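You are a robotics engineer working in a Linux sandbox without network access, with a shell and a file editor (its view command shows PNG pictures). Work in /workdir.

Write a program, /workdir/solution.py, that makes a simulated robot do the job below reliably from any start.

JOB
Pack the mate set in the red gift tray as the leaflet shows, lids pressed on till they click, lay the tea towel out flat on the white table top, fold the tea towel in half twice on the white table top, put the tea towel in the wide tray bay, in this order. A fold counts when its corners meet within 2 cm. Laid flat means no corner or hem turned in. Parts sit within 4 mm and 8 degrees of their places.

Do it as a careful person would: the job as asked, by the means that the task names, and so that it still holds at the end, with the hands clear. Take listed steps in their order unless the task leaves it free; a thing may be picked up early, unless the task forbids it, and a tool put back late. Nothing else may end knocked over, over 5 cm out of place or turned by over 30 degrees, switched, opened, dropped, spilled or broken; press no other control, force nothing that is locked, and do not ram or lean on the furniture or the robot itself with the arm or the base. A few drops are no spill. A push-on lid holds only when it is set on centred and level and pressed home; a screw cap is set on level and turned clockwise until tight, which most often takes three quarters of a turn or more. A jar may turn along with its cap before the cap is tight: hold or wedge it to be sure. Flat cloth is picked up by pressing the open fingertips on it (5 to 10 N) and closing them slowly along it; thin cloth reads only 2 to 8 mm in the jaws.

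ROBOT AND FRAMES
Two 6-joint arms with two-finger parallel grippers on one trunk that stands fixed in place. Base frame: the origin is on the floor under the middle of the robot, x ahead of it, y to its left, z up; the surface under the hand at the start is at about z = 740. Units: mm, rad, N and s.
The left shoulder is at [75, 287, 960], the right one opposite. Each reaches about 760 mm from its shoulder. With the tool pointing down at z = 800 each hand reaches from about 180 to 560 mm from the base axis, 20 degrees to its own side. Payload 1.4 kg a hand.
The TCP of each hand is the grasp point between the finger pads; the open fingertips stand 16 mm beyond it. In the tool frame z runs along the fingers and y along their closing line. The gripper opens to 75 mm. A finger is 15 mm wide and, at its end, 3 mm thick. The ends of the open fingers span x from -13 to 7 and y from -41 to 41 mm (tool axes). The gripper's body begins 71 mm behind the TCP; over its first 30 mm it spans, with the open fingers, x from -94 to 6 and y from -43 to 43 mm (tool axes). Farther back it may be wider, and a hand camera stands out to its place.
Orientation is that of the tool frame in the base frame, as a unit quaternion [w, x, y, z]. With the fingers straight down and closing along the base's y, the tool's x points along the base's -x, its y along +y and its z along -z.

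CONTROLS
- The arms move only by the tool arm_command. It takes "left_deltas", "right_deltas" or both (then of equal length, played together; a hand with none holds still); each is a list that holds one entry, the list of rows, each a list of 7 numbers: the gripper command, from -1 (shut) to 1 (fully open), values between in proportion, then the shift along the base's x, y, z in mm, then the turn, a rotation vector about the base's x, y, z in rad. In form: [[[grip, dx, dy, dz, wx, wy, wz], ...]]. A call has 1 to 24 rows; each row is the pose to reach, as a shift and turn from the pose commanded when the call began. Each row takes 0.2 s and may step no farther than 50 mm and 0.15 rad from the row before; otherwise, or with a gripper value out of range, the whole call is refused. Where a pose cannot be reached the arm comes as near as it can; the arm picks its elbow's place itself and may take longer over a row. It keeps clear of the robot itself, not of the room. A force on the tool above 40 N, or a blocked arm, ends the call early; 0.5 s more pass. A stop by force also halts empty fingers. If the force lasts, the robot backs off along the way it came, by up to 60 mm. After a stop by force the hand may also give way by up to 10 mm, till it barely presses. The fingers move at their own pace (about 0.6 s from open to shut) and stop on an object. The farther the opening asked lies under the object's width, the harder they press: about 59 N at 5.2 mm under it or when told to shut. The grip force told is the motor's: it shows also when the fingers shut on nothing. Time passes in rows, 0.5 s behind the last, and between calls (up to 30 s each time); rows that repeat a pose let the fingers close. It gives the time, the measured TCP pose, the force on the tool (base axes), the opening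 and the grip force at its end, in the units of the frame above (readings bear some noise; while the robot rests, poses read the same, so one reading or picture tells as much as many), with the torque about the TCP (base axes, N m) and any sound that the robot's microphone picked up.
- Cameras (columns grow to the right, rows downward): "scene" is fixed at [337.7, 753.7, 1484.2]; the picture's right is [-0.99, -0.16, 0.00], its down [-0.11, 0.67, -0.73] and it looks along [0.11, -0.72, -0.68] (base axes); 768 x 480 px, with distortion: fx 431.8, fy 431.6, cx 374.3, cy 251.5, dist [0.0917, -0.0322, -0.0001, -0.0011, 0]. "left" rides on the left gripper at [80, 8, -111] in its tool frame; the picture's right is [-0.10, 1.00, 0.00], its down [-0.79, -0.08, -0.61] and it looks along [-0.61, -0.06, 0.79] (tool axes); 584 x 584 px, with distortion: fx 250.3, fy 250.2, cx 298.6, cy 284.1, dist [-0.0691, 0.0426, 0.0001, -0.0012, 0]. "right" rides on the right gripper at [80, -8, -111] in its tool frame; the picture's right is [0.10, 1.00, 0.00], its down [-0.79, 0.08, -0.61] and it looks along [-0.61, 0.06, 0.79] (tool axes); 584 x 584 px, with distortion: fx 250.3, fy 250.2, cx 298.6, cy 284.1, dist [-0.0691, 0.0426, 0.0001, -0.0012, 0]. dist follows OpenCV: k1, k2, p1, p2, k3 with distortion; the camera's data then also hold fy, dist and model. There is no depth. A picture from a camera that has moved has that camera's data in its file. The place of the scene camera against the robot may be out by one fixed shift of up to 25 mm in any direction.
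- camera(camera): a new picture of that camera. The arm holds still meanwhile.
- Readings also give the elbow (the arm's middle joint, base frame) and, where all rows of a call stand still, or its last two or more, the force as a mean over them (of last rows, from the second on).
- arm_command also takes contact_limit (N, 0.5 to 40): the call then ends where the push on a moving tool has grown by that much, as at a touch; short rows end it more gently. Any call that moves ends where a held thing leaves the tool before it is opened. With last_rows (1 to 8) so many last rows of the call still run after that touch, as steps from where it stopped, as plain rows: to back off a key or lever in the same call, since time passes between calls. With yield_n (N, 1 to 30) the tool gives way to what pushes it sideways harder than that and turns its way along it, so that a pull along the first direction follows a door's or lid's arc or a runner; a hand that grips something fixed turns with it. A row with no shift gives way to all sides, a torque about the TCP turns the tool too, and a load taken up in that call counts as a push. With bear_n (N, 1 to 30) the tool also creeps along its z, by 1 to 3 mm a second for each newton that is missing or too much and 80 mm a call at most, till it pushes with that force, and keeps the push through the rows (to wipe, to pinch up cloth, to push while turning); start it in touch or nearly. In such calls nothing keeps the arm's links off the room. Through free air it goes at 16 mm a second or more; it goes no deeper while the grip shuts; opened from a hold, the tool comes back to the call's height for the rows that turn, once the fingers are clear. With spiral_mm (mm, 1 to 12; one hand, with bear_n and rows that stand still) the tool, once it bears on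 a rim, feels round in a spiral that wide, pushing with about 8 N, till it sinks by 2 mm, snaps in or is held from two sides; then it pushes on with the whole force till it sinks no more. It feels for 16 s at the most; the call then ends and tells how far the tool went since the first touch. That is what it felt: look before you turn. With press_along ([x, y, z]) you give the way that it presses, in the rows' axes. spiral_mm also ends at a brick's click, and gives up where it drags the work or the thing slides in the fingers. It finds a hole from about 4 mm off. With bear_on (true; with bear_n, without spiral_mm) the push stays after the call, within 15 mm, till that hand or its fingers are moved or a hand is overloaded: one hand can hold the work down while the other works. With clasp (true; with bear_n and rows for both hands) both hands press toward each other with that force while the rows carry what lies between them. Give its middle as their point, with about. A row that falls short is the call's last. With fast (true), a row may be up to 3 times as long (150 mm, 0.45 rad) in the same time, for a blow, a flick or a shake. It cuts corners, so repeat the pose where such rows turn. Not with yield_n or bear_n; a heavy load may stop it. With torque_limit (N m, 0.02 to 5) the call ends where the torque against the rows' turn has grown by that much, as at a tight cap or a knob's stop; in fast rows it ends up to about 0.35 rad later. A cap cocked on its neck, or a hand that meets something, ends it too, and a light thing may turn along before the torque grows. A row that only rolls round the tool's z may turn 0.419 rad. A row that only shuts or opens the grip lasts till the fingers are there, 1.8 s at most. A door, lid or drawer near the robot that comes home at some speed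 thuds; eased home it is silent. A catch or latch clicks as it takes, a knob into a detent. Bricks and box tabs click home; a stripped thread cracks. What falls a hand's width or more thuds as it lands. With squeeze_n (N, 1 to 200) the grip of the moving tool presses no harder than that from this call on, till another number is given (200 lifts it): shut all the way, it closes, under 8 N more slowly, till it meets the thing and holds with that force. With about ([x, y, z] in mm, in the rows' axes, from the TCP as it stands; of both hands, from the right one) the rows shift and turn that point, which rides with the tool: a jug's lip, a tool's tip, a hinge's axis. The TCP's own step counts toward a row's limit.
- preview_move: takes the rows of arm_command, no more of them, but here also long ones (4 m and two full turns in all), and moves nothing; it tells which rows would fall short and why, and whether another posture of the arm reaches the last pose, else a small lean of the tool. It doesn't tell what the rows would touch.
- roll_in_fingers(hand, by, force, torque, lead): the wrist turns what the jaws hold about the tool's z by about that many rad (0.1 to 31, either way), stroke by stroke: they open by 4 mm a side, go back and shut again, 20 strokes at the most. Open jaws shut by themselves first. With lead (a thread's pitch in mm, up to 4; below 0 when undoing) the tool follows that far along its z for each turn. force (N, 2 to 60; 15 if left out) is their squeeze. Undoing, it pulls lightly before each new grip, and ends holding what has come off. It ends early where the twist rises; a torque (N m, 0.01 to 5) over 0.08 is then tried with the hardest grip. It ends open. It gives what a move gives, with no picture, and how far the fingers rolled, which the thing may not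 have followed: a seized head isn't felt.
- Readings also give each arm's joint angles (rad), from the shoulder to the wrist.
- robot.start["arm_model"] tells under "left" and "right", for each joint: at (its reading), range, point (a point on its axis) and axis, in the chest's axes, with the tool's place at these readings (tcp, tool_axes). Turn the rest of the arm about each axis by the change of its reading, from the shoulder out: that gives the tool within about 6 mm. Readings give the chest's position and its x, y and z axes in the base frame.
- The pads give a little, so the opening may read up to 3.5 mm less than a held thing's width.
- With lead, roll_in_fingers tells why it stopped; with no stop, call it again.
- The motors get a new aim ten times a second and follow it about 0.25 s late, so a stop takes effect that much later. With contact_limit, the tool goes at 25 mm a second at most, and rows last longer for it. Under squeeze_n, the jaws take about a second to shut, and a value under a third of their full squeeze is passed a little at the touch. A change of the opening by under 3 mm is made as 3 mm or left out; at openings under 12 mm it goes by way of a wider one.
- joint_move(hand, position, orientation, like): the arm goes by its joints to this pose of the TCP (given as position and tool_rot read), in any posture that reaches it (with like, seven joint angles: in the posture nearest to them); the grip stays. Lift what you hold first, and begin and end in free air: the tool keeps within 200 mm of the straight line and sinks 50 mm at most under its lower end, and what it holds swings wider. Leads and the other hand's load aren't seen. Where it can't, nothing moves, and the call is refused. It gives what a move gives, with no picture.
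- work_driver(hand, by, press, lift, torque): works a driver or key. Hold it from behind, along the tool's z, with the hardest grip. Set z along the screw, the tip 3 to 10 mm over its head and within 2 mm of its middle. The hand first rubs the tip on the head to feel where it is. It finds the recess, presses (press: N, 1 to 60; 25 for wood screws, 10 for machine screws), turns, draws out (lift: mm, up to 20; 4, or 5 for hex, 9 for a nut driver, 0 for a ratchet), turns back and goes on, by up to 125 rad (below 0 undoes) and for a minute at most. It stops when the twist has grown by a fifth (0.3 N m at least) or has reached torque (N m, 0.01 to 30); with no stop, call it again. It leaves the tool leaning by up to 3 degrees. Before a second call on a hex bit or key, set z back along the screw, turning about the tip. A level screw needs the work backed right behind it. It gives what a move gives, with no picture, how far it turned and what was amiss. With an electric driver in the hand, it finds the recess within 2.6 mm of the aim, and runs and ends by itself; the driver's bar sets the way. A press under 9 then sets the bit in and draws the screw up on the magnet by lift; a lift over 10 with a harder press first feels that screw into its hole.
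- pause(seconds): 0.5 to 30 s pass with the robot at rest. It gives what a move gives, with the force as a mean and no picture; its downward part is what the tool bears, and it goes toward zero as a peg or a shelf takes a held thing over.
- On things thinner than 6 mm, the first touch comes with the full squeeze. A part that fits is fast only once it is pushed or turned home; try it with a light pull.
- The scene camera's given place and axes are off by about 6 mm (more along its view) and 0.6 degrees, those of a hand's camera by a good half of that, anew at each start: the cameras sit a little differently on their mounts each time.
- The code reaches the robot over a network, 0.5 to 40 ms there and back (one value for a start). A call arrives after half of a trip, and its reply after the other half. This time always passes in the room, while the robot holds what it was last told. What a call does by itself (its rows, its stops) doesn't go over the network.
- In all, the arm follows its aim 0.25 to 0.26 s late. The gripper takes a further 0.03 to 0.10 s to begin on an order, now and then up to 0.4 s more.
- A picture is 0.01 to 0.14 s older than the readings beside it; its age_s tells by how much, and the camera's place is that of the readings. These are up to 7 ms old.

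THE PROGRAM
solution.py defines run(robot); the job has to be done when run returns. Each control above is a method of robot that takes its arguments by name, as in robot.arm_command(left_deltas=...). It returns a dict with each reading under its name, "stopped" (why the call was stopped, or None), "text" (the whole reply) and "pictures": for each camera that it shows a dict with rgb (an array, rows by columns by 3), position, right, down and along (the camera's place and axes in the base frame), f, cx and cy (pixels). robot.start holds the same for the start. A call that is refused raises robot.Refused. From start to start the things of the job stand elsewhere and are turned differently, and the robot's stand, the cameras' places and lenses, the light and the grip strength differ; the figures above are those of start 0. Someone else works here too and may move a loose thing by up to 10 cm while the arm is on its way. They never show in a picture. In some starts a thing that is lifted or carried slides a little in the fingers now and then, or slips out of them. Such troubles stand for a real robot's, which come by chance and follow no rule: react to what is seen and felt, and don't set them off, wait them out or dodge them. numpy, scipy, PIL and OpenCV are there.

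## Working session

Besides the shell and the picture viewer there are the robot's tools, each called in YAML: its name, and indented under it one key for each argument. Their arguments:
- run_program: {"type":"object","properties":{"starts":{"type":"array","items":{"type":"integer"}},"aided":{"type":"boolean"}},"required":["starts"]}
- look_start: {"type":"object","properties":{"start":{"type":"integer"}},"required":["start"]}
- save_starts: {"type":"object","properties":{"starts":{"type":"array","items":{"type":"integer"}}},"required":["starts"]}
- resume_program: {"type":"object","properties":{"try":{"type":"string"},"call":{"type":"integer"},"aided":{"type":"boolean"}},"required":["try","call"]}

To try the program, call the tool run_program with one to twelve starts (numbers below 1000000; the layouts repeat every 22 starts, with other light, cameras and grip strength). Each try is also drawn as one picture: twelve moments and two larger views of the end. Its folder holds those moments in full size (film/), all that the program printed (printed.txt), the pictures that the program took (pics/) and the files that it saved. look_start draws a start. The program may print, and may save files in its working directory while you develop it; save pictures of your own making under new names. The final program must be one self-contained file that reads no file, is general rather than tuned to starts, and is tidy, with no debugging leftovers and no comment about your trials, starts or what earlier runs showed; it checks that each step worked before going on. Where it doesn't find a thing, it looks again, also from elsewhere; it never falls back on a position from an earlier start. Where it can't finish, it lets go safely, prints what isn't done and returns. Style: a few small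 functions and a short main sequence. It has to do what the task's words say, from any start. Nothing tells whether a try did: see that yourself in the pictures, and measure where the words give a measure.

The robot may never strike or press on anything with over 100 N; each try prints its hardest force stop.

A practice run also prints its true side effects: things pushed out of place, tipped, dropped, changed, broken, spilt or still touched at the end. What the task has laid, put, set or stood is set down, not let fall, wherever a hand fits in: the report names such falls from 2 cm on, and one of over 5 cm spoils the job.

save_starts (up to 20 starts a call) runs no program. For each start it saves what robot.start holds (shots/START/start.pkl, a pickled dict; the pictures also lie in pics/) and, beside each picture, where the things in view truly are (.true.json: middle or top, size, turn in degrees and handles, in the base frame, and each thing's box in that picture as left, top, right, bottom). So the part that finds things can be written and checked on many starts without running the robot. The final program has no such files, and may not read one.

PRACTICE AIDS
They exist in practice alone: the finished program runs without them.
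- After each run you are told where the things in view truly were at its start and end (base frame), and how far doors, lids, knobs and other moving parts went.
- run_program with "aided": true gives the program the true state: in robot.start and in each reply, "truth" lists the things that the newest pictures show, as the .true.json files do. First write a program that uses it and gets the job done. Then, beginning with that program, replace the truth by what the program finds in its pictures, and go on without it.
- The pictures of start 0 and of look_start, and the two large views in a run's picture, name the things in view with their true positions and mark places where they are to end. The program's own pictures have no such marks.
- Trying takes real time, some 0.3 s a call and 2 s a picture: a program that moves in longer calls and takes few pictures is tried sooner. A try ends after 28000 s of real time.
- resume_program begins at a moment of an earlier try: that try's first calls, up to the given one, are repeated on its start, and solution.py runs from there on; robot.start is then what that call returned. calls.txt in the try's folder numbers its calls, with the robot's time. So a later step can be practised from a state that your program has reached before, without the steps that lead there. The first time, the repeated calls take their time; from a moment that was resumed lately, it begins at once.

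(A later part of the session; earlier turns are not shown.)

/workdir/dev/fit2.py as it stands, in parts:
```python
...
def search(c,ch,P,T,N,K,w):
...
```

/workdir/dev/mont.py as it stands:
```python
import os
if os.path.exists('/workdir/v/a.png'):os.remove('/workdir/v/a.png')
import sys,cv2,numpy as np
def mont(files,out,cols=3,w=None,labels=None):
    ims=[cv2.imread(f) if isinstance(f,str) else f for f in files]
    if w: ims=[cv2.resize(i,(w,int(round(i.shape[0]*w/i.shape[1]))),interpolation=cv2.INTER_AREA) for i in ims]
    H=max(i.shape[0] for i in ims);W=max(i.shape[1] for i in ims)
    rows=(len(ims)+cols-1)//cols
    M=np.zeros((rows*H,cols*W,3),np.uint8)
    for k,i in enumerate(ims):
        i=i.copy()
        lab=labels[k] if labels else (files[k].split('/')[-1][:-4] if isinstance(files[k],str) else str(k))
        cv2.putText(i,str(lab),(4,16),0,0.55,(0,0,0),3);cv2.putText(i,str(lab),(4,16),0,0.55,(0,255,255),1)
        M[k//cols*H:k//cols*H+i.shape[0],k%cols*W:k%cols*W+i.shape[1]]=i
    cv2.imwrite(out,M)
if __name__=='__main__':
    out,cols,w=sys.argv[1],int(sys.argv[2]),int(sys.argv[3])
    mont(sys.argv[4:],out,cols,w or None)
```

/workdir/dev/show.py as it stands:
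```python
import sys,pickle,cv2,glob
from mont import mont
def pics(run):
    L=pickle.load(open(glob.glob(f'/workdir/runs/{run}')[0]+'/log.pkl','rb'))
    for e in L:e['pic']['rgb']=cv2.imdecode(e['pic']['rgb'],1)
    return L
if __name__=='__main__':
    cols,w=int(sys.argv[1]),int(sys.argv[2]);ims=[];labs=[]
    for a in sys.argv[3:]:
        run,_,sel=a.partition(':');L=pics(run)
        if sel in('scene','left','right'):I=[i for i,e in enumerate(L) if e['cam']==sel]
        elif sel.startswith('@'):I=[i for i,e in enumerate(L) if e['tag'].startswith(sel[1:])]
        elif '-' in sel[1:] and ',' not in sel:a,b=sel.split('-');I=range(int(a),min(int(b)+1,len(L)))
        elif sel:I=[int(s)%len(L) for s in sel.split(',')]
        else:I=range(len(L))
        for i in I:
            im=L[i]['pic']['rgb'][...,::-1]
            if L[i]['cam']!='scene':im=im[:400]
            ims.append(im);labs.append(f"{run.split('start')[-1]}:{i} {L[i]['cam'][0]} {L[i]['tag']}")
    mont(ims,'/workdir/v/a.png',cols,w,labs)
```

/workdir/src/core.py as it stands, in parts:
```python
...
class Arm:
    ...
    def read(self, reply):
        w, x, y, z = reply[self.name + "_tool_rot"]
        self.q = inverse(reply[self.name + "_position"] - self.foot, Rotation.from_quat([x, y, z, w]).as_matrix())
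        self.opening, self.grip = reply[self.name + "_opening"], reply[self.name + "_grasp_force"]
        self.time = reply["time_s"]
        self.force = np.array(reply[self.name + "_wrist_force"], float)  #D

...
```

```bash
cd /workdir; for s in 98 92 94; do echo == $s; grep -n -E "RESULT (end|edge|trouble|fold1|held|laid2|hems)|^shove|under" runs/057_start$s/log.txt | head -30 | cut -c1-170; done; cd dev; python3 - <<'E'
from show import *
for s in (98,92,94):
    L=pics(f'057_start{s}')
    print(s,[(i,e['tag'],e['cam'][0]) for i,e in enumerate(L) if any(k in e['tag'] for k in ('fold','slide','aim','arc','held','under'))])
E
```

```text
== 98
517:RESULT hems 444 421 [[391, 367], [408, -28], [449, -63], [432, 393]]
547:RESULT end [370.7 -68.8 742. ] 94 width 171 prior [366.  -58.3] 95
548:under -0.1 -2.0 171.0
551:RESULT end [331.6 402.7 742. ] -89 width 168 prior [329.3 405.3] -85
552:under 0.0 3.0 172.0
553:RESULT fold1 [[0.0], [0.0]] 03:[-6,-4,2] 12:[1,-3,4] 32:[-29,462,0] max 466
556:RESULT end [332.8 400.5 742. ] -89 width 168 prior [331.6 402.7] -89
557:RESULT edge 705.2 way 142 03:[-6,-4,2] 12:[1,-3,4] 32:[-29,462,0] max 466
561:shove [-21.8 145.3   0. ] 3 miss [ 0.3 -0.7 -1.8] 0
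566:RESULT end None
569:RESULT end None
570:RESULT trouble the folded towel is not where it should be
758:RESULT hems 445 403 [[395, 359], [401, -35], [449, -57], [404, 407]]
788:RESULT end [373.2 -35.9 742. ] 94 width 148 prior [372.3 -68.1] 98
789:under 1.3 0.0 149.0
792:RESULT end [324.4 440.2 742. ] -87 width 165 prior [308.7 392.5] -82
793:under -0.5 -3.0 164.0
794:RESULT fold1 [[1.0], [0.0]] 03:[13,-3,0] 12:[3,-2,4] 32:[-38,474,0] max 478
797:RESULT end [322.1 440.8 742. ] -87 width 165 prior [324.4 440.2] -87
798:RESULT edge 705.2 way 102 03:[13,-3,0] 12:[3,-2,4] 32:[-38,474,0] max 478
802:shove [-13.5 104.3   0. ] 2 miss [ 0.8 -1.  -1.6] 0
807:RESULT end [308.7 536.2 742. ] -86 width 166 prior [305.9 543.9] -85
808:RESULT edge 705.2 way 6 03:[15,-1,4] 12:[3,-2,4] 32:[-42,470,-10] max 474
812:shove [0.  6.3 0. ] 0 miss [-2.8  2.1 -2.8] 0
814:shove [0.  6.3 0. ] 0 miss [ 4.8 -4.5 -1.3] 0
816:shove [0.  6.3 0. ] 0 miss [-9.1  5.7 -3. ] 0
821:RESULT end [301.  539.4 742. ] -85 width 166 prior [299.7 548.2] -86
822:RESULT edge 705.2 way 3 03:[14,0,5] 12:[2,-1,4] 32:[-51,469,-11] max 473
825:RESULT end [352.1  66.1 742. ] 95 width 167 prior [338.   75.9] 95
830:PIC 137 left T under [[403, 536, 735], [442, 66, 745], [440, 67, 741], [389, 536, 730]] 0.5 759.0
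== 92
498:RESULT hems 450 449 [[382, 446], [401, 72], [450, 26], [454, 492]]
530:RESULT end [364.2  44.9 742. ] 90 width 171 prior [371.3  14.9] 91
531:under -7.2 -2.411999999999999 170.0
534:RESULT end [356.  519.2 742. ] -90 width 171 prior [359.2 479.8] -89
535:under 0.7 -4.112 169.0
536:RESULT fold1 [[0.0], [4.0]] 03:[-1,-6,2] 12:[-1,-6,4] 32:[-3,476,0] max 482
539:RESULT end [355.4 518.7 742. ] -90 width 170 prior [356.  519.2] -90
540:RESULT edge 703.9 way 126 03:[-1,-6,2] 12:[-1,-6,4] 32:[-3,476,0] max 482
544:shove [-39.6 130.    0. ] 6 miss [ 0.7 -1.6  1.4] -1
549:RESULT end [310.9 645.6 742. ] -86 width 171 prior [306.6 646.6] -84
550:RESULT edge 703.9 way -1 03:[-3,-1,10] 12:[-1,-6,4] 32:[-46,463,-22] max 472
553:RESULT end [359.9 172.7 742. ] 96 width 173 prior [346.  181.9] 94
557:PIC 100 left T under [[404, 642, 729], [452, 174, 745], [453, 180, 741], [407, 643, 719]] 0.51 749.0
559:RESULT held 2.5 35 25 depth 15 yaw 4
566:RESULT laid2 03:[89,-62,8] 12:[-1,-5,4] 32:[-88,50,5] max 109
569:under -1.3 -1.0 174.0
572:RESULT end None
575:RESULT end None
576:RESULT trouble the folded towel is not where it should be
907:RESULT trouble the towel does not lie flat
== 94
729:RESULT hems 455 397 [[395, 420], [405, 19], [451, -16], [417, 451]]
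761:RESULT end [372.3 -24.2 742. ] 95 width 166 prior [380.3   9.9] 100
762:under 12.8 -2.84 164.0
765:RESULT end [328.9 445.2 742. ] -88 width 166 prior [301.2 468.1] -80
766:under -2.6 3.0 171.0
767:RESULT fold1 [[13.0], [0.0]] 03:[0,3,0] 12:[12,12,3] 32:[-13,472,-1] max 475
770:RESULT end [331.4 444.  742. ] -88 width 167 prior [328.9 445.2] -88
771:RESULT edge 709.9 way 160 03:[0,3,0] 12:[12,12,3] 32:[-13,472,-1] max 475
775:shove [-20.7 164.    0. ] 3 miss [ 0.1 -2.2  0.1] 0
780:RESULT end [308.9 594.5 742. ] -88 width 167 prior [305.9 605.7] -86
781:RESULT edge 709.9 way 9 03:[-1,4,-1] 12:[12,11,3] 32:[-5,474,-3] max 478
785:shove [0.  9.4 0. ] 0 miss [-0.3 -1.3 -0.2] 0
790:RESULT end [309.4 599.4 742. ] -89 width 167 prior [309.  602.7] -89
791:RESULT edge 709.9 way 4 03:[-1,4,-1] 12:[11,12,3] 32:[-4,474,-6] max 478
794:RESULT end [341.3 127.8 742. ] 93 width 169 prior [320.6 134.5] 91
797:PIC 129 left T under [[414, 584, 735], [430, 118, 745], [419, 106, 742], [415, 580, 736]] 0.52 758.0
799:RESULT held 2.0 35 13 depth 13 yaw 1
806:RESULT laid2 03:[74,-64,8] 12:[12,12,3] 32:[-56,78,7] max 98
810:under 12.4 -2.0 169.0
813:RESULT end None
816:RESULT end None
817:RESULT trouble the folded towel is not where it should be
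98 [(99, 'T fold1 aim', 'r'), (100, 'T fold1 aim', 'l'), (101, 'T fold1 check', 'l'), (102, 'T fold1 check', 'l'), (103, 'T slide', 'l'), (104, 'T slide', 'l'), (105, 'T slide', 'l'), (129, 'T fold1 aim', 'r'), (130, 'T fold1 aim', 'l'), (131, 'T fold1 check', 'l'), (132, 'T fold1 check', 'l'), (133, 'T slide', 'l'), (134, 'T slide', 'l'), (135, 'T slide', 'l'), (136, 'T aim', 'l'), (137, 'T under', 'l'), (138, 'T held', 'l'), (139, 'T arc low', 'l'), (140, 'T arc laid', 'l'), (141, 'T fold2 done', 'l'), (142, 'T fold2 done', 'r'), (144, 'T under', 'l'), (145, 'T held', 'l')]
92 [(93, 'T fold1 aim', 'r'), (94, 'T fold1 aim', 'l'), (95, 'T fold1 check', 'l'), (96, 'T fold1 check', 'l'), (97, 'T slide', 'l'), (98, 'T slide', 'l'), (99, 'T aim', 'l'), (100, 'T under', 'l'), (101, 'T held', 'l'), (102, 'T arc low', 'l'), (103, 'T arc laid', 'l'), (104, 'T fold2 done', 'l'), (105, 'T fold2 done', 'l')]
94 [(121, 'T fold1 aim', 'r'), (122, 'T fold1 aim', 'l'), (123, 'T fold1 check', 'l'), (124, 'T fold1 check', 'l'), (125, 'T slide', 'l'), (126, 'T slide', 'l'), (127, 'T slide', 'l'), (128, 'T aim', 'l'), (129, 'T under', 'l'), (130, 'T held', 'l'), (131, 'T arc low', 'l'), (132, 'T arc laid', 'l'), (133, 'T fold2 done', 'l'), (134, 'T fold2 done', 'l')]
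```

```bash
cd /workdir/dev; cat show.py; python3 - <<'E'
from show import *
ims=[];labs=[]
for s,I in ((98,(103,104,105)),(92,(100,101,102,103,104,105)),(94,(129,130,131,132,133,134)),(98,(137,))):
    L=pics(f'057_start{s}')
    for i in I:
        ims.append(L[i]['pic']['rgb'][:420,:,::-1]);labs.append(f"{s}:{i} {L[i]['tag']}")
mont(ims,'/workdir/v/a.png',4,480,labs)
E
```

```text
import sys,pickle,cv2,glob
from mont import mont
def pics(run):
    L=pickle.load(open(glob.glob(f'/workdir/runs/{run}')[0]+'/log.pkl','rb'))
    for e in L:e['pic']['rgb']=cv2.imdecode(e['pic']['rgb'],1)
    return L
if __name__=='__main__':
    cols,w=int(sys.argv[1]),int(sys.argv[2]);ims=[];labs=[]
    for a in sys.argv[3:]:
        run,_,sel=a.partition(':');L=pics(run)
        if sel in('scene','left','right'):I=[i for i,e in enumerate(L) if e['cam']==sel]
        elif sel.startswith('@'):I=[i for i,e in enumerate(L) if e['tag'].startswith(sel[1:])]
        elif '-' in sel[1:] and ',' not in sel:a,b=sel.split('-');I=range(int(a),min(int(b)+1,len(L)))
        elif sel:I=[int(s)%len(L) for s in sel.split(',')]
        else:I=range(len(L))
        for i in I:
            im=L[i]['pic']['rgb'][...,::-1]
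            if L[i]['cam']!='scene':im=im[:400]
            ims.append(im);labs.append(f"{run.split('start')[-1]}:{i} {L[i]['cam'][0]} {L[i]['tag']}")
    mont(ims,'/workdir/v/a.png',cols,w,labs)
```

View /workdir/v/a.png

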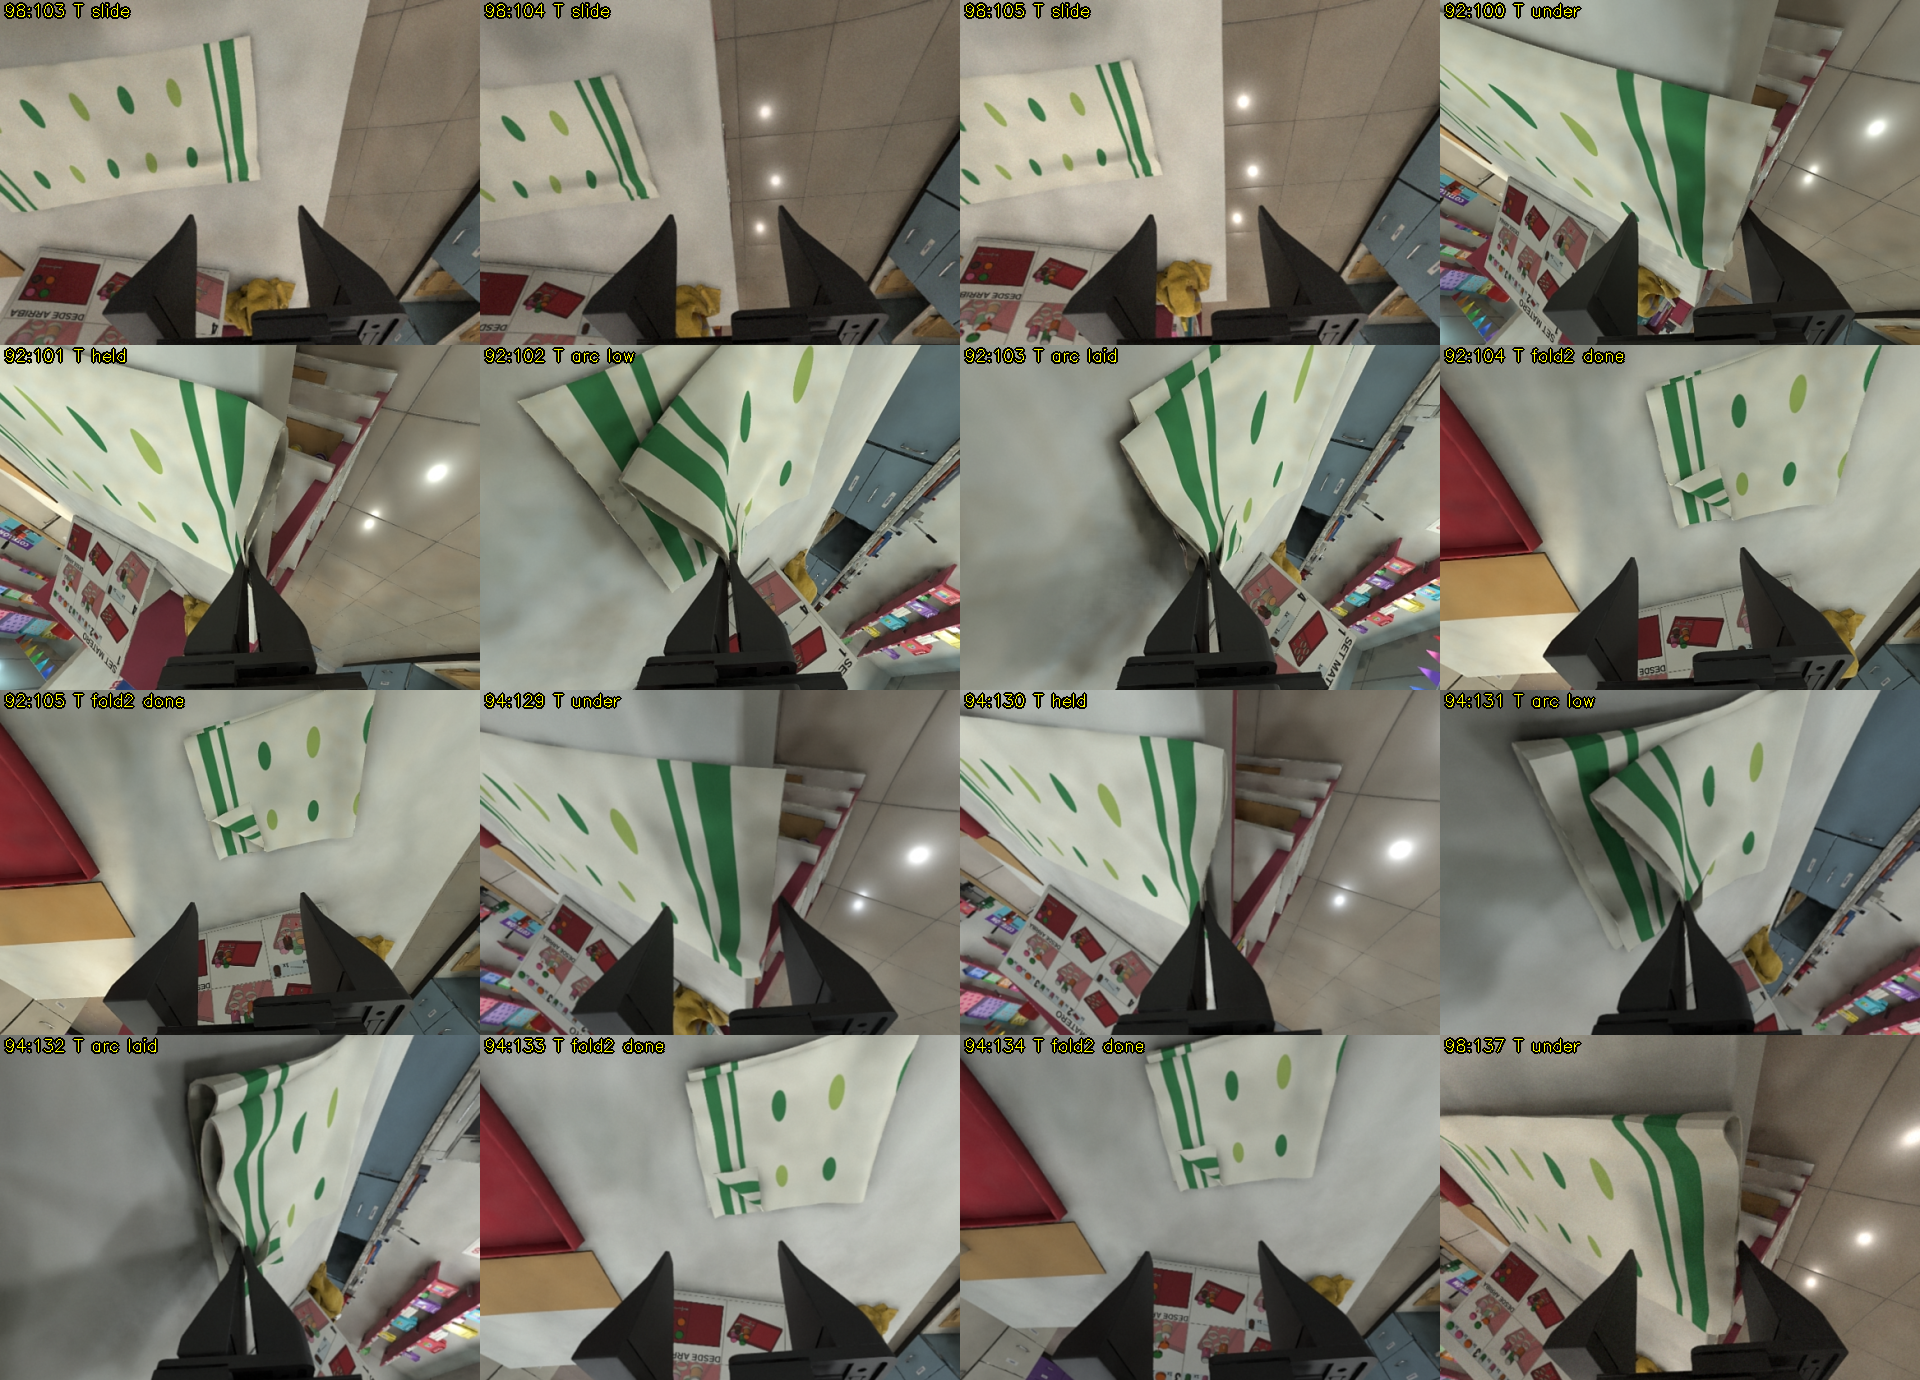

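```bash
cd /workdir; grep -n -E "RESULT (not home|no click|felt|tray again)|DONE|SET|^short|look_for|clearance|trouble|in_hand|stop|STOP" runs/057_start91/log.txt | sed -n 1,200p | awk '/lid/{p=1} p' | cut -c1-200 | sed -n 1,90p
```

```text
33:look_for {('tin', 'green'): array([ 649.2, -361.3,  746. ]), ('tin', 'pink'): array([ 576. , -571.9,  746. ]), ('tin', 'orange'): array([ 619.7, -166.1,  746.2]), ('lid', 'green'): array([ 519.3, -
34:clearance ('tin', 'green') 32
37:look_for {('tin', 'green'): array([ 648.4, -363.5,  746.6]), ('tin', 'pink'): None, ('tin', 'orange'): None, ('cup', 'cup'): array([ 600.2, -464.2,  746.7])}
40:look_for {('tin', 'green'): array([ 648.2, -363.6,  746.6])}
43:look_for {('tin', 'green'): array([ 647.5, -364. ,  746.6])}
47:in_hand [33.6 -0.3 50.5] [-0.9  0.1 -1.3] [-0.3  0.6  0.3] 0.92
51:in_hand [33.7 -0.3 50.5] [0.1 0.  0. ] [-0.1  0.   0. ] 0.88
56:in_hand [33.6 -0.2 50.3] [-0.1  0.  -0.2] [-0.  -0.2  0. ] 0.89
60:short 2.4078993675683478
66:SET ('tin', 'green') TRUE [-1.   1.  -0.5] tilt 0 tray [310.0, -390.0] -90.0 False [3, np.float64(0.9456521739130435)]
68:DONE ('tin', 'green') TRUE [-1.   1.  -0.5] tilt 0 tray [310.0, -390.0] -90.0
69:clearance ('tin', 'pink') 31
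73:look_for {('tin', 'pink'): array([ 576.3, -578.7,  748.7]), ('tin', 'orange'): None, ('cup', 'cup'): array([ 598.7, -468.6,  749.3])}
76:look_for {('tin', 'pink'): array([ 575.9, -578.9,  748.7])}
79:look_for {('tin', 'pink'): array([ 576.3, -577.4,  748.9])}
83:in_hand [22.  -0.7 62.1] [ 0.1 -0.2 -0.4] [-0.1 -0.   0.1] 0.87
87:in_hand [22.2 -0.5 61.9] [ 0.1  0.2 -0.2] [-0.2  0.   0.1] 0.89
92:in_hand [22.2 -0.6 61.5] [ 0.  -0.  -0.4] [ 0.1 -0.2 -0. ] 0.8
96:short 2.835675900962201
102:SET ('tin', 'pink') TRUE [ 0.  -1.  -0.5] tilt 0 tray [310.0, -390.0] -90.0 False [3, np.float64(0.9130434782608695)]
104:DONE ('tin', 'pink') TRUE [ 0.  -1.  -0.5] tilt 0 tray [310.0, -390.0] -90.0
105:clearance ('tin', 'orange') 60
109:look_for {('tin', 'orange'): array([ 615.5, -163. ,  746.5]), ('cup', 'cup'): None}
112:look_for {('tin', 'orange'): array([ 615.2, -163.2,  746.5])}
115:look_for {('tin', 'orange'): array([ 614.3, -164. ,  746.1])}
119:in_hand [27.4 -4.8 60.5] [-3.7  4.4  1.1] [-4.3  0.1  2.5] 0.92
123:in_hand [27.7 -4.6 60.6] [0.3 0.2 0.1] [-0.1  0.3  0.1] 0.85
128:in_hand [27.6 -4.8 60.8] [-0.1 -0.2  0.3] [-0.   0.1  0. ] 0.87
132:short 1.4023642233901228
138:SET ('tin', 'orange') TRUE [ 0.   0.  -0.5] tilt 0 tray [310.0, -390.0] -90.0 False [3, np.float64(0.9239130434782609)]
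140:DONE ('tin', 'orange') TRUE [ 0.   0.  -0.5] tilt 0 tray [310.0, -390.0] -90.0
141:clearance ('lid', 'green') 13
144:look_for {('lid', 'green'): array([ 514.4, -211.3,  745.1]), ('cup', 'cup'): None}
147:look_for {('lid', 'green'): array([ 513.4, -211.6,  745.1])}
150:look_for {('lid', 'green'): array([ 514.6, -211.3,  744.4])}
154:in_hand [-5.3 -0.1 18.8] [-0.3 -0.4  0.3] [ 0. -0.  0.] 0.84
158:in_hand [-4.8  0.  18.4] [ 0.5  0.2 -0.4] [-0. -0.  0.] 0.78
163:in_hand [-5.2  0.1 18.8] [ 0.   0.2 -0. ] [ 0. -0. -0.] 0.82
167:short 0.3442763052688633
173:SET ('lid', 'green') TRUE [ 55. -19.  57.] tilt 103 tray [310.0, -390.0] -90.0 None [1, np.float64(0.375)]
182:RESULT no click ('lid', 'green')
183:clearance ('lid', 'green') 21
186:look_for {('lid', 'green'): None, ('cup', 'cup'): None}
191:look_for {('lid', 'green'): None}
194:look_for {('lid', 'green'): None}
197:look_for {('lid', 'green'): None}
200:look_for {('lid', 'green'): None}
203:look_for {('lid', 'green'): None}
206:look_for {('lid', 'green'): None}
211:look_for {('lid', 'green'): None}
214:look_for {('lid', 'green'): None}
217:look_for {('lid', 'green'): None}
220:look_for {('lid', 'green'): None}
223:look_for {('lid', 'green'): None}
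226:look_for {('lid', 'green'): None}
231:look_for {('lid', 'green'): None}
234:look_for {('lid', 'green'): None}
237:look_for {('lid', 'green'): None}
240:look_for {('lid', 'green'): None}
243:look_for {('lid', 'green'): None}
246:look_for {('lid', 'green'): None}
249:RESULT NOT DONE the green lid is not packed
808:RESULT tray again [ 2.7 -0.5 -0.8] -0.1
```

```bash
cd /workdir/dev; python3 - <<'E'
from show import *
for s in (91,96,97):
    L=pics(f'057_start{s}')
    print(s,' '.join(f"{i}{e['cam'][0]}:{e['tag'].replace('T ','')}" for i,e in enumerate(L) if (s==91 and i<75) or (s!=91 and e['tag'].startswith('T'))))
E
```

```text
91 0r:cal 1r:cal 2r:cal 3r:cal 4l:cal 5l:cal 6l:cal 7l:cal 8r:cal 9r:survey 10r:hover tin green 11r:at tin green 12r:at tin green 13r:shut tin green 14r:over tin green 15r:over tin green 16r:set tin green 17r:done tin green 18r:hover tin pink 19r:at tin pink 20r:at tin pink 21r:shut tin pink 22r:over tin pink 23r:over tin pink 24r:set tin pink 25r:done tin pink 26r:hover tin orange 27r:at tin orange 28r:at tin orange 29r:shut tin orange 30r:over tin orange 31r:over tin orange 32r:set tin orange 33r:done tin orange 34r:hover lid green 35r:at lid green 36r:at lid green 37r:shut lid green 38r:over lid green 39r:over lid green 40r:set lid green 41r:hover lid green 42r:hover lid green 43r:hover lid green 44r:hover lid green 45r:hover lid green 46r:hover lid green 47r:hover lid green 48r:hover lid green 49r:hover lid green 50r:hover lid green 51r:hover lid green 52r:hover lid green 53r:hover lid green 54r:hover lid green 55r:hover lid green 56r:hover lid green 57r:hover lid green 58r:hover lid green 59r:hover lid green 60l:overview 61l:overview 62l:overview 63l:overview 64r:end 65r:end 66r:end 67l:drag 68l:end 69l:end 70r:drag 71r:end 72r:end 73s:lay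 near 74l:overview
96 76l:overview 77l:overview 78l:overview 79l:overview 80r:end 81r:end 82r:end 83l:drag 84l:drag 85l:end 86l:end 87l:end 88l:end 89r:drag 90r:end 91r:end 93l:overview 94l:overview 95l:overview 96l:overview 97l:end 98l:end 99l:end 100l:end 102r:drag 103r:end 104r:end 106l:drag 107l:end 108l:end 110l:drag 111l:end 112l:end 113l:end 114l:end 115l:end 117l:overview 118l:overview 119l:overview 120l:overview 121r:end 122r:end 123r:end 124r:end 125r:end 126l:overview 127l:overview 128l:overview 129l:overview 130r:end 131r:end 132r:end 133r:end 134r:end 135l:overview 136l:overview 137l:overview 138l:overview 139r:end 140r:end 141r:end 142r:end 143r:end 144l:overview 145l:overview 146l:overview 147l:overview 148r:end 149r:end 150r:end 151r:end 152r:end 153l:overview 154l:overview 155l:overview 156l:overview 157r:end 158r:end 159r:end 160r:end 161r:end 162l:overview 163l:overview 164l:overview 165l:overview 166r:end 167r:end 168r:end 169r:end 170r:end 171l:overview 172l:overview 173l:overview 174l:overview
97 76l:overview 77l:overview 78l:overview 79l:overview 80r:end 81r:end 82l:drag 83l:end 84l:end 85r:drag 86r:end 87r:end 89l:overview 90l:overview 91l:overview 92l:overview 93r:end 94l:end 96l:overview 97l:overview 98l:overview 99l:overview 100r:end 101l:end 102l:end 103l:end 104l:end 106l:overview 107l:overview 108l:overview 109l:overview 110r:end 111l:end 113l:overview 114l:overview 115l:overview 116l:overview 117r:end 118l:end 120l:overview 121l:overview 122l:overview 123l:overview 124r:end 125l:end 126l:end 127l:end 128l:end 130l:overview 131l:overview 132l:overview 133l:overview 134r:end 135l:end 137l:overview 138l:overview 139l:overview 140l:overview 141r:end 142l:end 144l:overview 145l:overview 146l:overview 147l:overview
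```

```bash
cd /workdir/dev; sed -n 154,183p ../runs/057_start91/log.txt | cut -c1-220; python3 show.py 5 384 057_start91:38,39,40,41,42 057_start96:80,82,83,84,88,89,91,92,93,95,101,116,117,119,120,121,122,124,125 057_start97:120,122,123,125,126,127,128,130,131,135
```

```text
in_hand [-5.3 -0.1 18.8] [-0.3 -0.4  0.3] [ 0. -0.  0.] 0.84
  t120.7 r224 r n5 [ 510.  -212.   870.1] e [1.5 0.7 5.3] [ 0.1 -0.5  0.2] F [-7.8 -1.5 -1.6] op 53.9  
  t123.4 r230 r n11 [ 399.3 -474.2  870.1] e [-2.1 -1.5 -1.6] [ 0.1  0.6 -0.4] F [-3.6  2.2 -0.5] op 53.9  
PIC 38 right over lid green
in_hand [-4.8  0.  18.4] [ 0.5  0.2 -0.4] [-0. -0.  0.] 0.78
tray_in [ 307.1 -391.3  744.3] [ 1.  -0.2 -0.3] 0.8
miss [ 0.3  3.  -8.9] TRUE [  0.   5. -28.] tilt 3 tray [310.0, -390.0] -90.0
  t124.5 r234 r n2 [ 397.7 -473.2  859.3] e [ 1.1  0.5 -1. ] [ 0.3 -0.4 -0.1] F [ 1.2 -0.8  1.1] op 53.9  
PIC 39 right over lid green
in_hand [-5.2  0.1 18.8] [ 0.   0.2 -0. ] [ 0. -0. -0.] 0.82
tray_in [ 308.2 -391.5  742.4] [ 0.7 -1.1 -0.3] 0.84
miss [-1.9 -0.2  1.1] TRUE [ -1.   1. -18.] tilt 3 tray [310.0, -390.0] -90.0
  t127.1 r240 r n9 [ 397.2 -472.8  846.2] e [-2.8  3.2 -0.7] [0.4 1.  0.1] F [-0.1 -0.6  9.7] op 53.6  
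short 0.3442763052688633
  t128.4 r244 r n4 [ 394.5 -469.7  845.5] e [-1.2  0.2  2.2] [ 0.2  0.2 -0. ] F [ 1.1 -0.4 -0.3] op 53.6  
true TRUE [ -1.   1. -18.] tilt 3 tray [310.0, -390.0] -90.0
  t129.9 r246 r n4 [ 393.3 -469.4  847.8] e [ 0.3 -0.2 -0. ] [-0.4 -0.   0.1] F [ 1.6 -2.7 -0.1] op 67.6  
  t131.2 r248 r n4 [ 393.6 -469.7  902.7] e [-2.3  1.3 -2.2] [ 0.3  0.5 -0. ] F [-1.6  0.7 -1.5] op 67.6  
PIC 40 right set lid green
SET ('lid', 'green') TRUE [ 55. -19.  57.] tilt 103 tray [310.0, -390.0] -90.0 None [1, np.float64(0.375)]
  t133.0 r251 r n3 [ 402.8 -474.   875. ] e [ 1.7 -2.   1.5] [-0.5 -0.6 -0.3] F [ 2.8 -0.2  1. ] op 27.8  
  t135.9 r255 r n12 [ 402.8 -474.   855. ] e [ -2.3   2.8 -14.1] [0.6 1.2 0.3] F [ 0.3 -1.3 25.2] op 27.8  
  t137.3 r259 r n4 [ 400.5 -471.2  840.9] e [ 0.3 -0.2  5.1] [-0.2 -0.1  0.1] F [-1.1  0.9  1.1] op 27.8  
  t138.6 r261 r n4 [ 400.8 -471.4  891. ] e [-2.7  1.4 -0.7] [ 0.3  0.6 -0. ] F [-0.1 -0.1 -1.8] op 27.8  
  t139.8 r262 r n3 [ 402.8 -474.   875. ] e [1.8 0.6 1.5] [-0.3 -0.5  0.4] F [0.6 0.1 0.5] op 27.8  
  t142.7 r267 r n12 [ 402.8 -474.   855. ] e [ -1.6   0.5 -14.4] [ 0.5  1.  -0.1] F [ 1.1 -0.9 26. ] op 27.8  
  t144.1 r269 r n4 [ 401.2 -473.4  840.6] e [ 1.1 -1.   5.3] [-0.1 -0.3  0.1] F [0.6 0.8 1.2] op 27.8  
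  t145.4 r272 r n4 [ 402.3 -474.4  890.9] e [-2.2  1.8 -0.9] [ 0.2  0.4 -0. ] F [ 0.8  0.  -1.5] op 27.8  
RESULT no click ('lid', 'green')
clearance ('lid', 'green') 21
```

View /workdir/v/a.png

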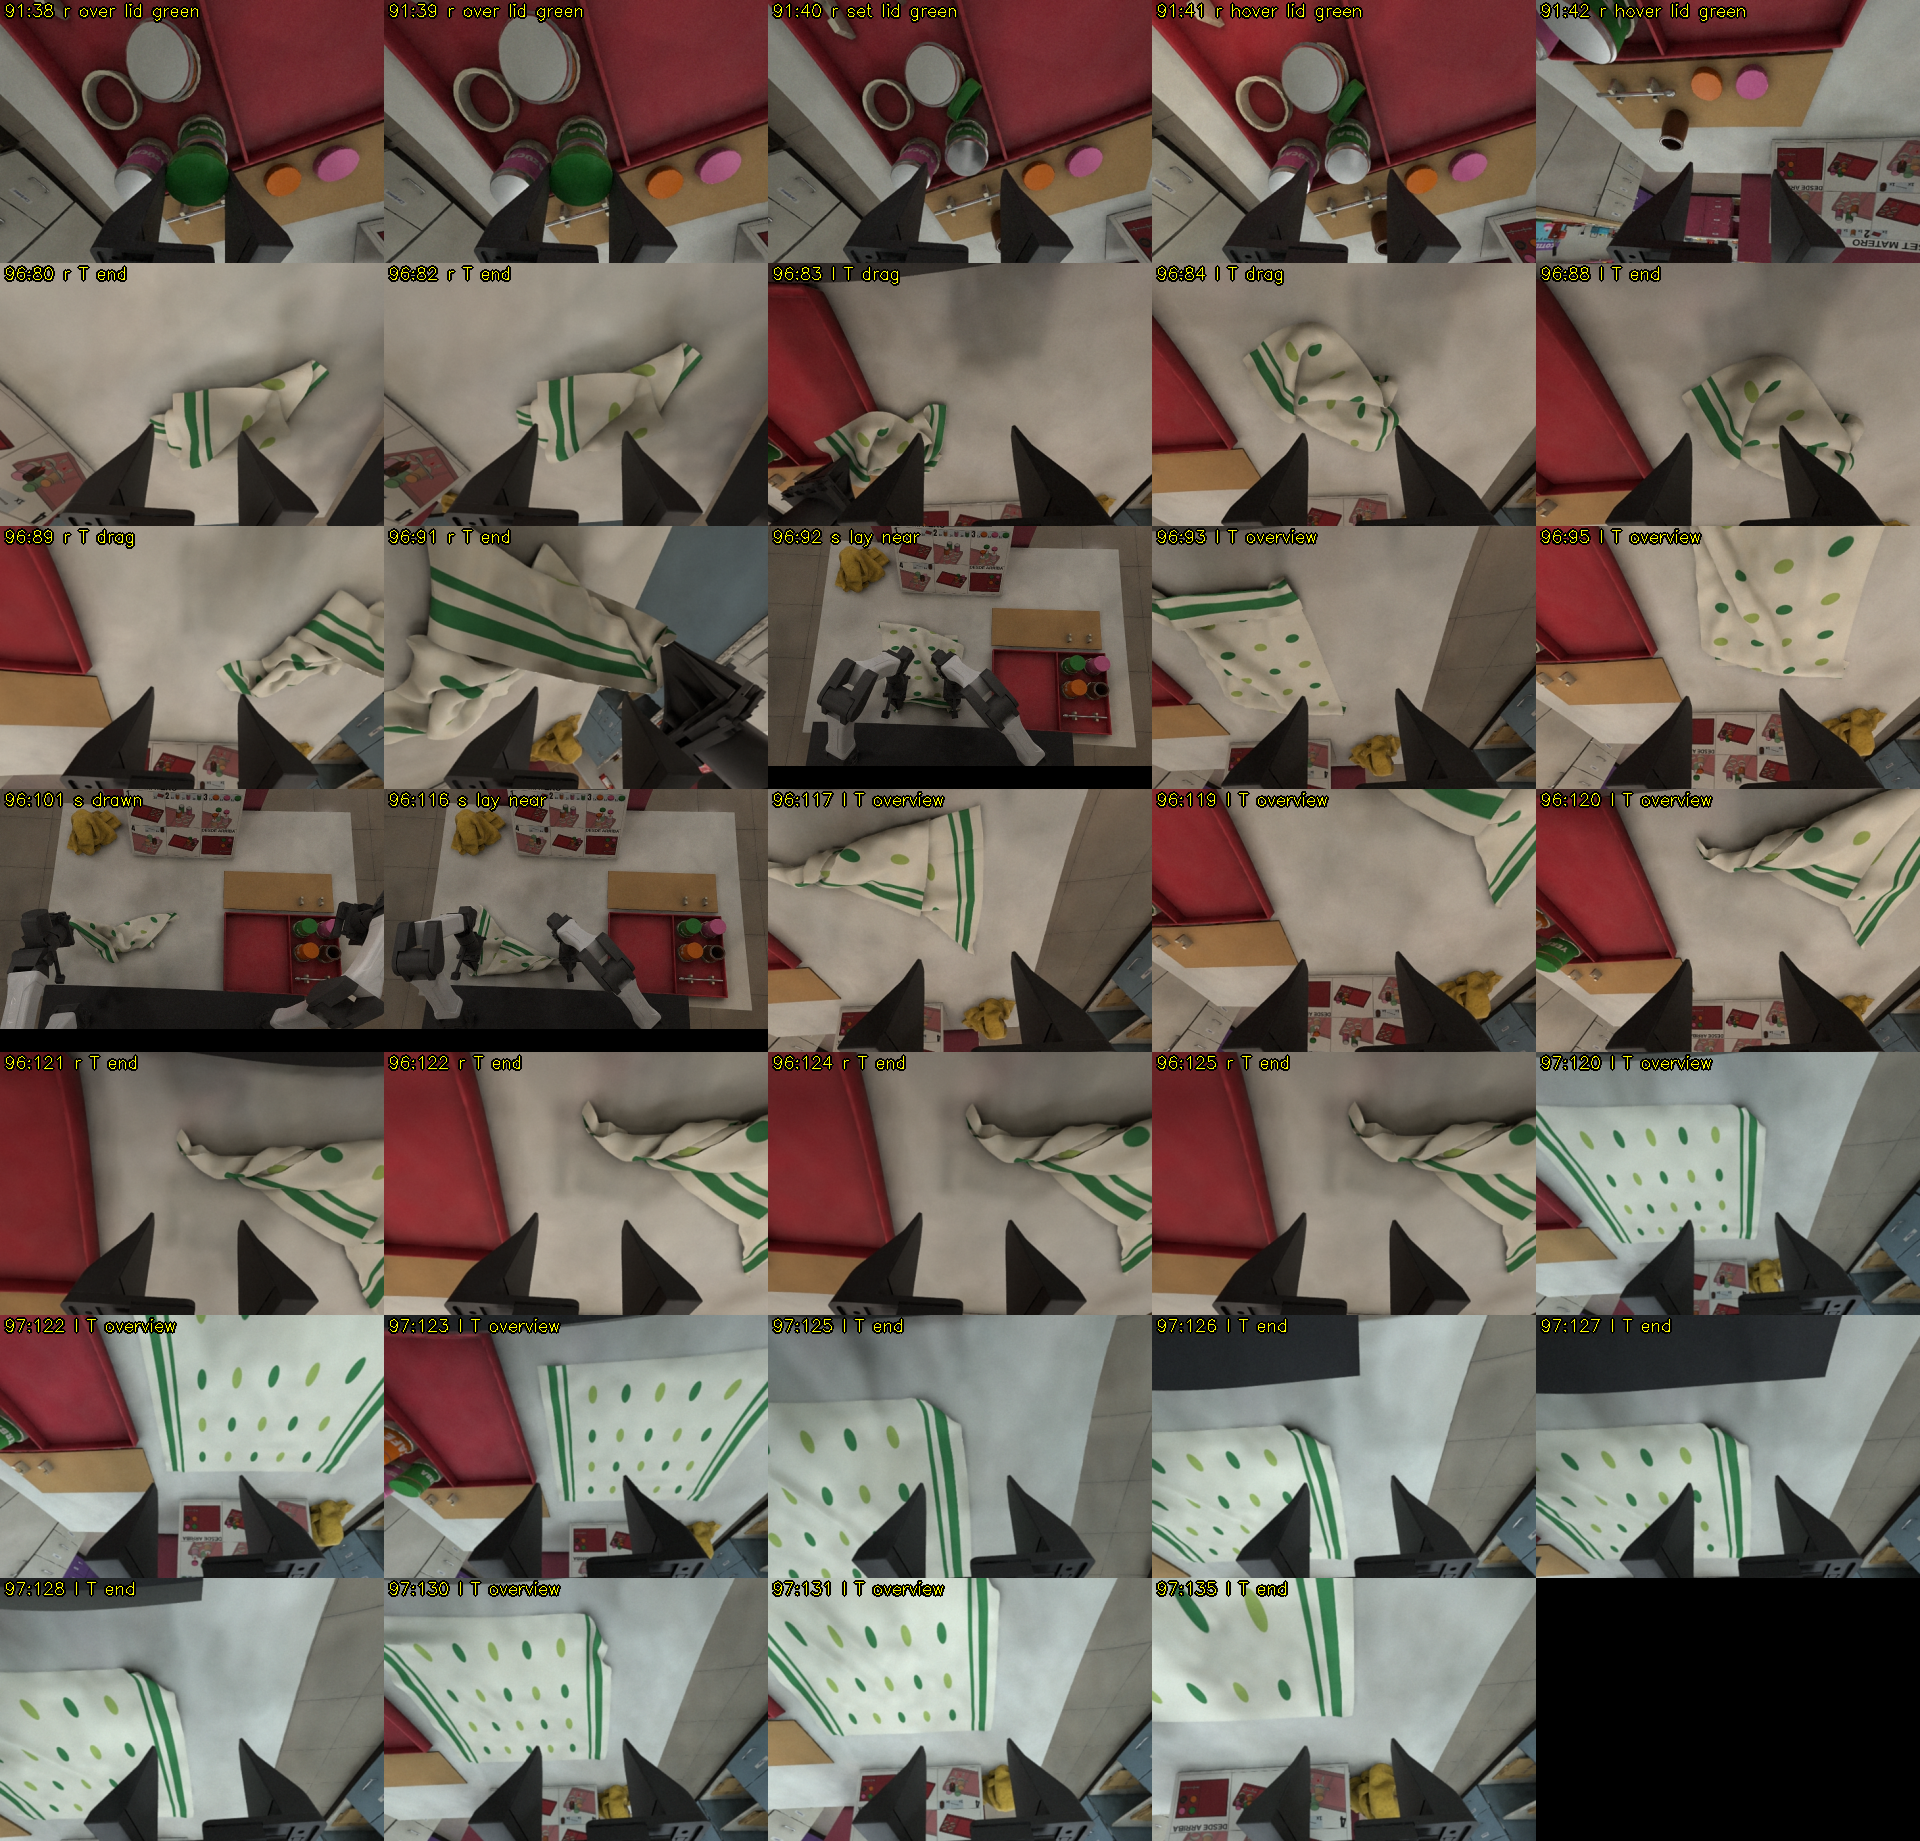

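```bash
cd /workdir; python3 - <<'E'
import glob,re
for f in sorted(glob.glob('runs/05[0-7]_start*/log.txt')):
    L=open(f).read().split('\n')
    for i,l in enumerate(L):
        if l.startswith("SET ('lid'"):
            j=max(k for k in range(i) if L[k].startswith('short'))
            e=re.search(r' e (\[.*?\]) .* F (\[.*?\])',L[j-1])
            m=[x for x in L[j-4:j] if x.startswith('miss')]
            felt=[x for x in L[j:i] if 'felt' in x]
            print(f.split('/')[1][:3],f.split('/')[1][9:],l[13:16],'miss',m and m[0][5:].split(' tray')[0],'| e',e.group(1),'F',e.group(2),L[j][:11],felt and felt[0][7:],'|',l.split('TRUE')[1].split('tray')[0])
E
grep -n "def play" -A48 src/core.py; grep -n "def ease" -A12 src/core.py
```

```text
052 10 gre miss [ 1.2 -0.8  1.2] TRUE [  3.   0. -19.] tilt 3 | e [ 0.8 -0.5 -1.7] F [ 1.5 -1.9  7.7] short -0.72 [] |  [ 0.  0. -1.] tilt 0 
052 10 pin miss [-1.8 -1.5 -0.8] TRUE [ -1.   0. -18.] tilt 2 | e [ 0.6 -1.6 -4.8] F [ 1.4 -1.5  8. ] short -3.74 [] |  [-1.  1. -1.] tilt 0 
052 10 ora miss [0.9 0.4 1. ] TRUE [  1.   0. -15.] tilt 2 | e [-0.4 -0.5 -3. ] F [-1.7  0.4  5.5] short -1.92 [] |  [ 0.  0. -1.] tilt 0 
052 11 gre miss [ 0.2 -0.5 -1.7] TRUE [  1.   0. -19.] tilt 1 | e [-0.9  1.7 -3.9] F [-0.2 -0.3  5.2] short -2.96 [] |  [ 1.  0. -1.] tilt 0 
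052 11 pin miss [ 0.8 -1.6  2.4] TRUE [  1.   0. -14.] tilt 3 | e [-1.1  2.8 -3.4] F [-1.2  1.1  6.4] short -2.42 [] |  [ 0.  0. -1.] tilt 0 
052 11 ora miss [0.8 0.3 0.3] TRUE [  2.  -1. -16.] tilt 0 | e [-3.1  1.2  1.2] F [-1.2  0.9 10.8] short 2.094 [] |  [-1. -1. -1.] tilt 0 
052 12 gre miss [-0.  -1.   1.4] TRUE [ -1.  -2. -12.] tilt 5 | e [-1.  -3.8  1. ] F [-0.8  0.7  8.1] short 2.021 [] |  [-1.  0. -1.] tilt 0 
052 12 pin miss [0.3 0.1 2. ] TRUE [  0.   1. -14.] tilt 3 | e [-0.7  0.2 -2.4] F [-1.3  1.3  8.1] short -1.40 [] |  [ 0.  0. -1.] tilt 0 
052 12 ora miss [-0.8  0.4 -0.7] TRUE [ -1.   0. -17.] tilt 2 | e [ 1.   0.8 -2.5] F [ 0.9 -0.5  6.2] short -1.50 [] |  [ 0. -1. -1.] tilt 0 
052 16 gre miss [ 0.6 -1.4  3.8] TRUE [  1.  -3. -11.] tilt 2 | e [-2.  -3.3 -1.8] F [0.5 0.5 7.7] short -0.76 [] |  [ 1.  0. -1.] tilt 0 
052 16 pin miss [ 0.7 -0.8  2.3] TRUE [  2.   1. -15.] tilt 3 | e [ 0.8  0.6 -4.9] F [ 0.  -0.1  5.9] short -3.89 [] |  [ 0.  1. -1.] tilt 0 
052 16 ora miss [-0.4  0.8 -1.1] TRUE [  1.  -1. -18.] tilt 2 | e [ 0.7 -1.6  2.3] F [-1.6  0.5 10.6] short 3.378 [] |  [ 0.  0. -1.] tilt 0 
052 18 gre miss [ 2.9  1.2 -1.7] TRUE [  5.   2. -21.] tilt 2 | e [ 1.7 -0.4 -6. ] F [ 2.2 -0.7  7.1] short -4.99 [] |  [-1.  0. -1.] tilt 0 
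052 18 pin miss [ 0.2 -1.6  2.4] TRUE [  0.  -1. -14.] tilt 2 | e [-1.  -0.5 -2.8] F [0.1 1.5 6.5] short -1.83 [] |  [ 1.  0. -1.] tilt 0 
052 18 ora miss [0.1 0.4 1.2] TRUE [  4.  -4. -15.] tilt 1 | e [2.1 0.4 1.7] F [-2.9  1.5 13. ] short 2.810 [] |  [ 0.  0. -1.] tilt 0 
052 21 gre miss [ 0.3  1.8 -2.8] TRUE [ -1.   2. -16.] tilt 2 | e [-1.3 -1.5 -1.1] F [ 1.9 -1.9 11.9] short -0.16 [] |  [-1.  0. -1.] tilt 0 
052 21 pin miss [ 1.   0.2 -2.2] TRUE [  1.   1. -19.] tilt 2 | e [ 0.6 -1.2 -4.4] F [-0.2  0.7  6.9] short -3.38 [] |  [-1.  1. -1.] tilt 0 
052 21 ora miss [ 0.  -1.  -0.8] TRUE [  0.  -1. -17.] tilt 2 | e [-1.2 -2.1 -2.5] F [-0.3  0.7  7.9] short -1.52 [] |  [ 1.  0. -1.] tilt 0 
052 3 gre miss [-1.3 -1.1  2. ] TRUE [  0.   0. -17.] tilt 3 | e [ 1.  -0.1 -6.5] F [0.1 0.5 6.6] short -5.44 [] |  [ 0.  1. -1.] tilt 0 
052 3 pin miss [-1.1 -0.8  2.2] TRUE [  0.   0. -15.] tilt 3 | e [-0.4 -0.9 -5.1] F [-1.9  1.7  6.1] short -4.08 [] |  [ 0.  0. -1.] tilt 0 
052 3 ora miss [-0.7 -0.  -2.4] TRUE [ -1.   0. -18.] tilt 1 | e [-0.7 -0.6 -2.7] F [ 2.  -0.1  7.6] short -1.68 [] |  [-1.  0. -1.] tilt 0 
052 38 gre miss [-1.1  1.1  1.6] TRUE [  0.  -1. -15.] tilt 2 | e [-0.3 -2.  -1.4] F [-1.3  0.6  7.3] short -0.42 [] |  [ 1. -1. -1.] tilt 0 
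052 38 pin miss [ 0.2 -1.8  4.7] TRUE [  2.  -1. -13.] tilt 3 | e [ 1.9  0.1 -5.6] F [ 1.9 -2.3  7.3] short -4.54 [] |  [ 0.  0. -1.] tilt 0 
052 38 ora miss [-2.   0.1 -2.8] TRUE [ -1.  -1. -19.] tilt 0 | e [ 0.8  1.9 -2.9] F [ 0.  -0.9  6.9] short -1.91 [] |  [ 0. -1. -1.] tilt 0 
052 4 gre miss [-1.4  1.4  0.6] TRUE [ -1.   0. -14.] tilt 1 | e [-0.4  0.4 -1.3] F [-0.8 -1.3  8.6] short -0.28 [] |  [ 0.  0. -1.] tilt 0 
254:def play(rows, gaps=None, pushes=None, **options):
255-    """Sends rows of true poses, optionally with finger gaps and downward pushes, in as many calls as it takes."""
256-    count = len(next(iter(rows.values())))
257-    touching, pushes = pushes is not None, np.zeros(count) + (0 if pushes is None else pushes)
258-    for first in range(0, count, 24):
259-        deltas, last = {}, {}
260-        for arm, poses in rows.items():
261-            origin = previous = forward(arm.q + arm.lag)
262-            deltas[arm.name + "_deltas"] = [lines := []]
263-            for k, command in enumerate(arm.commands(poses[first:first + 24], pushes[first:])):
264-                pose = forward(command)
265-                size = max(length(pose[0] - previous[0]) / 49, length(turn_vector(pose[1] @ previous[1].T)) / 0.145)
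266-                previous = pose = between(previous, pose, 1 / max(size / (3 if options.get("fast") else 1), 1))
267-                arm.gap = gaps[arm][first + k] if gaps and arm in gaps else arm.gap
268-                lines.append([float(v) for v in (np.clip(arm.gap / 37.5 - 1, -1, 1), *(pose[0] - origin[0]),
269-                                                 *turn_vector(pose[1] @ origin[1].T))])
270-            last[arm] = inverse(*previous)
271-        reply = arm.robot.arm_command(**deltas, **options)
272-        for arm in rows:
273-            arm.follow(reply, last[arm], touching)
274-        note(reply, rows, first, options)  #D
275-        if reply["stopped"]:
276-            break
277-    return reply
278-
279-
280-def travel(paths, step=35.0, within=8.0, **options):
281-    """Moves one or both hands along their paths, and makes up for a miss at the end."""
282-    for _ in range(4):
283-        reply = play({arm: rows + rows[-1:] for arm, rows in in_rows(paths, step).items()}, **options)
284-        paths = {arm: path[-1:] for arm, path in paths.items()}
285-        if reply["stopped"] or all(length(arm.point - path[0][0]) < within for arm, path in paths.items()):
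286-            break
287-    return reply
288-
289-
290-def move(arm, point, frame=None, **options):
291-    return travel({arm: [(np.asarray(point, float), arm.frame if frame is None else frame)]}, **options)
292-
293-
294-def fingers(gaps, rows=3, **options):
295-    """Takes the fingers of one or both hands to these gaps while the hands hold still."""
296-    return play({arm: [arm.pose()] * (rows + 1) for arm in gaps},
297-                {arm: [*np.linspace(arm.gap, gap, rows + 1)[1:], gap] for arm, gap in gaps.items()}, **options)
298-
299-
300-def ease(*arms):
301-    """Takes the push off hands that press on something."""
302-    return play({arm: [arm.pose()] * 4 for arm in arms}, pushes=0)
300:def ease(*arms):
301-    """Takes the push off hands that press on something."""
302-    return play({arm: [arm.pose()] * 4 for arm in arms}, pushes=0)
303-
304-
305-def park(arm, out=500):
306-    move(arm, np.array([330, out * arm.side, 990.0]), facing((out - 400) / 7 * arm.side, 5), step=45, within=50)Traceback (most recent call last):
  File "<stdin>", line 10, in <module>
AttributeError: 'NoneType' object has no attribute 'group'
```

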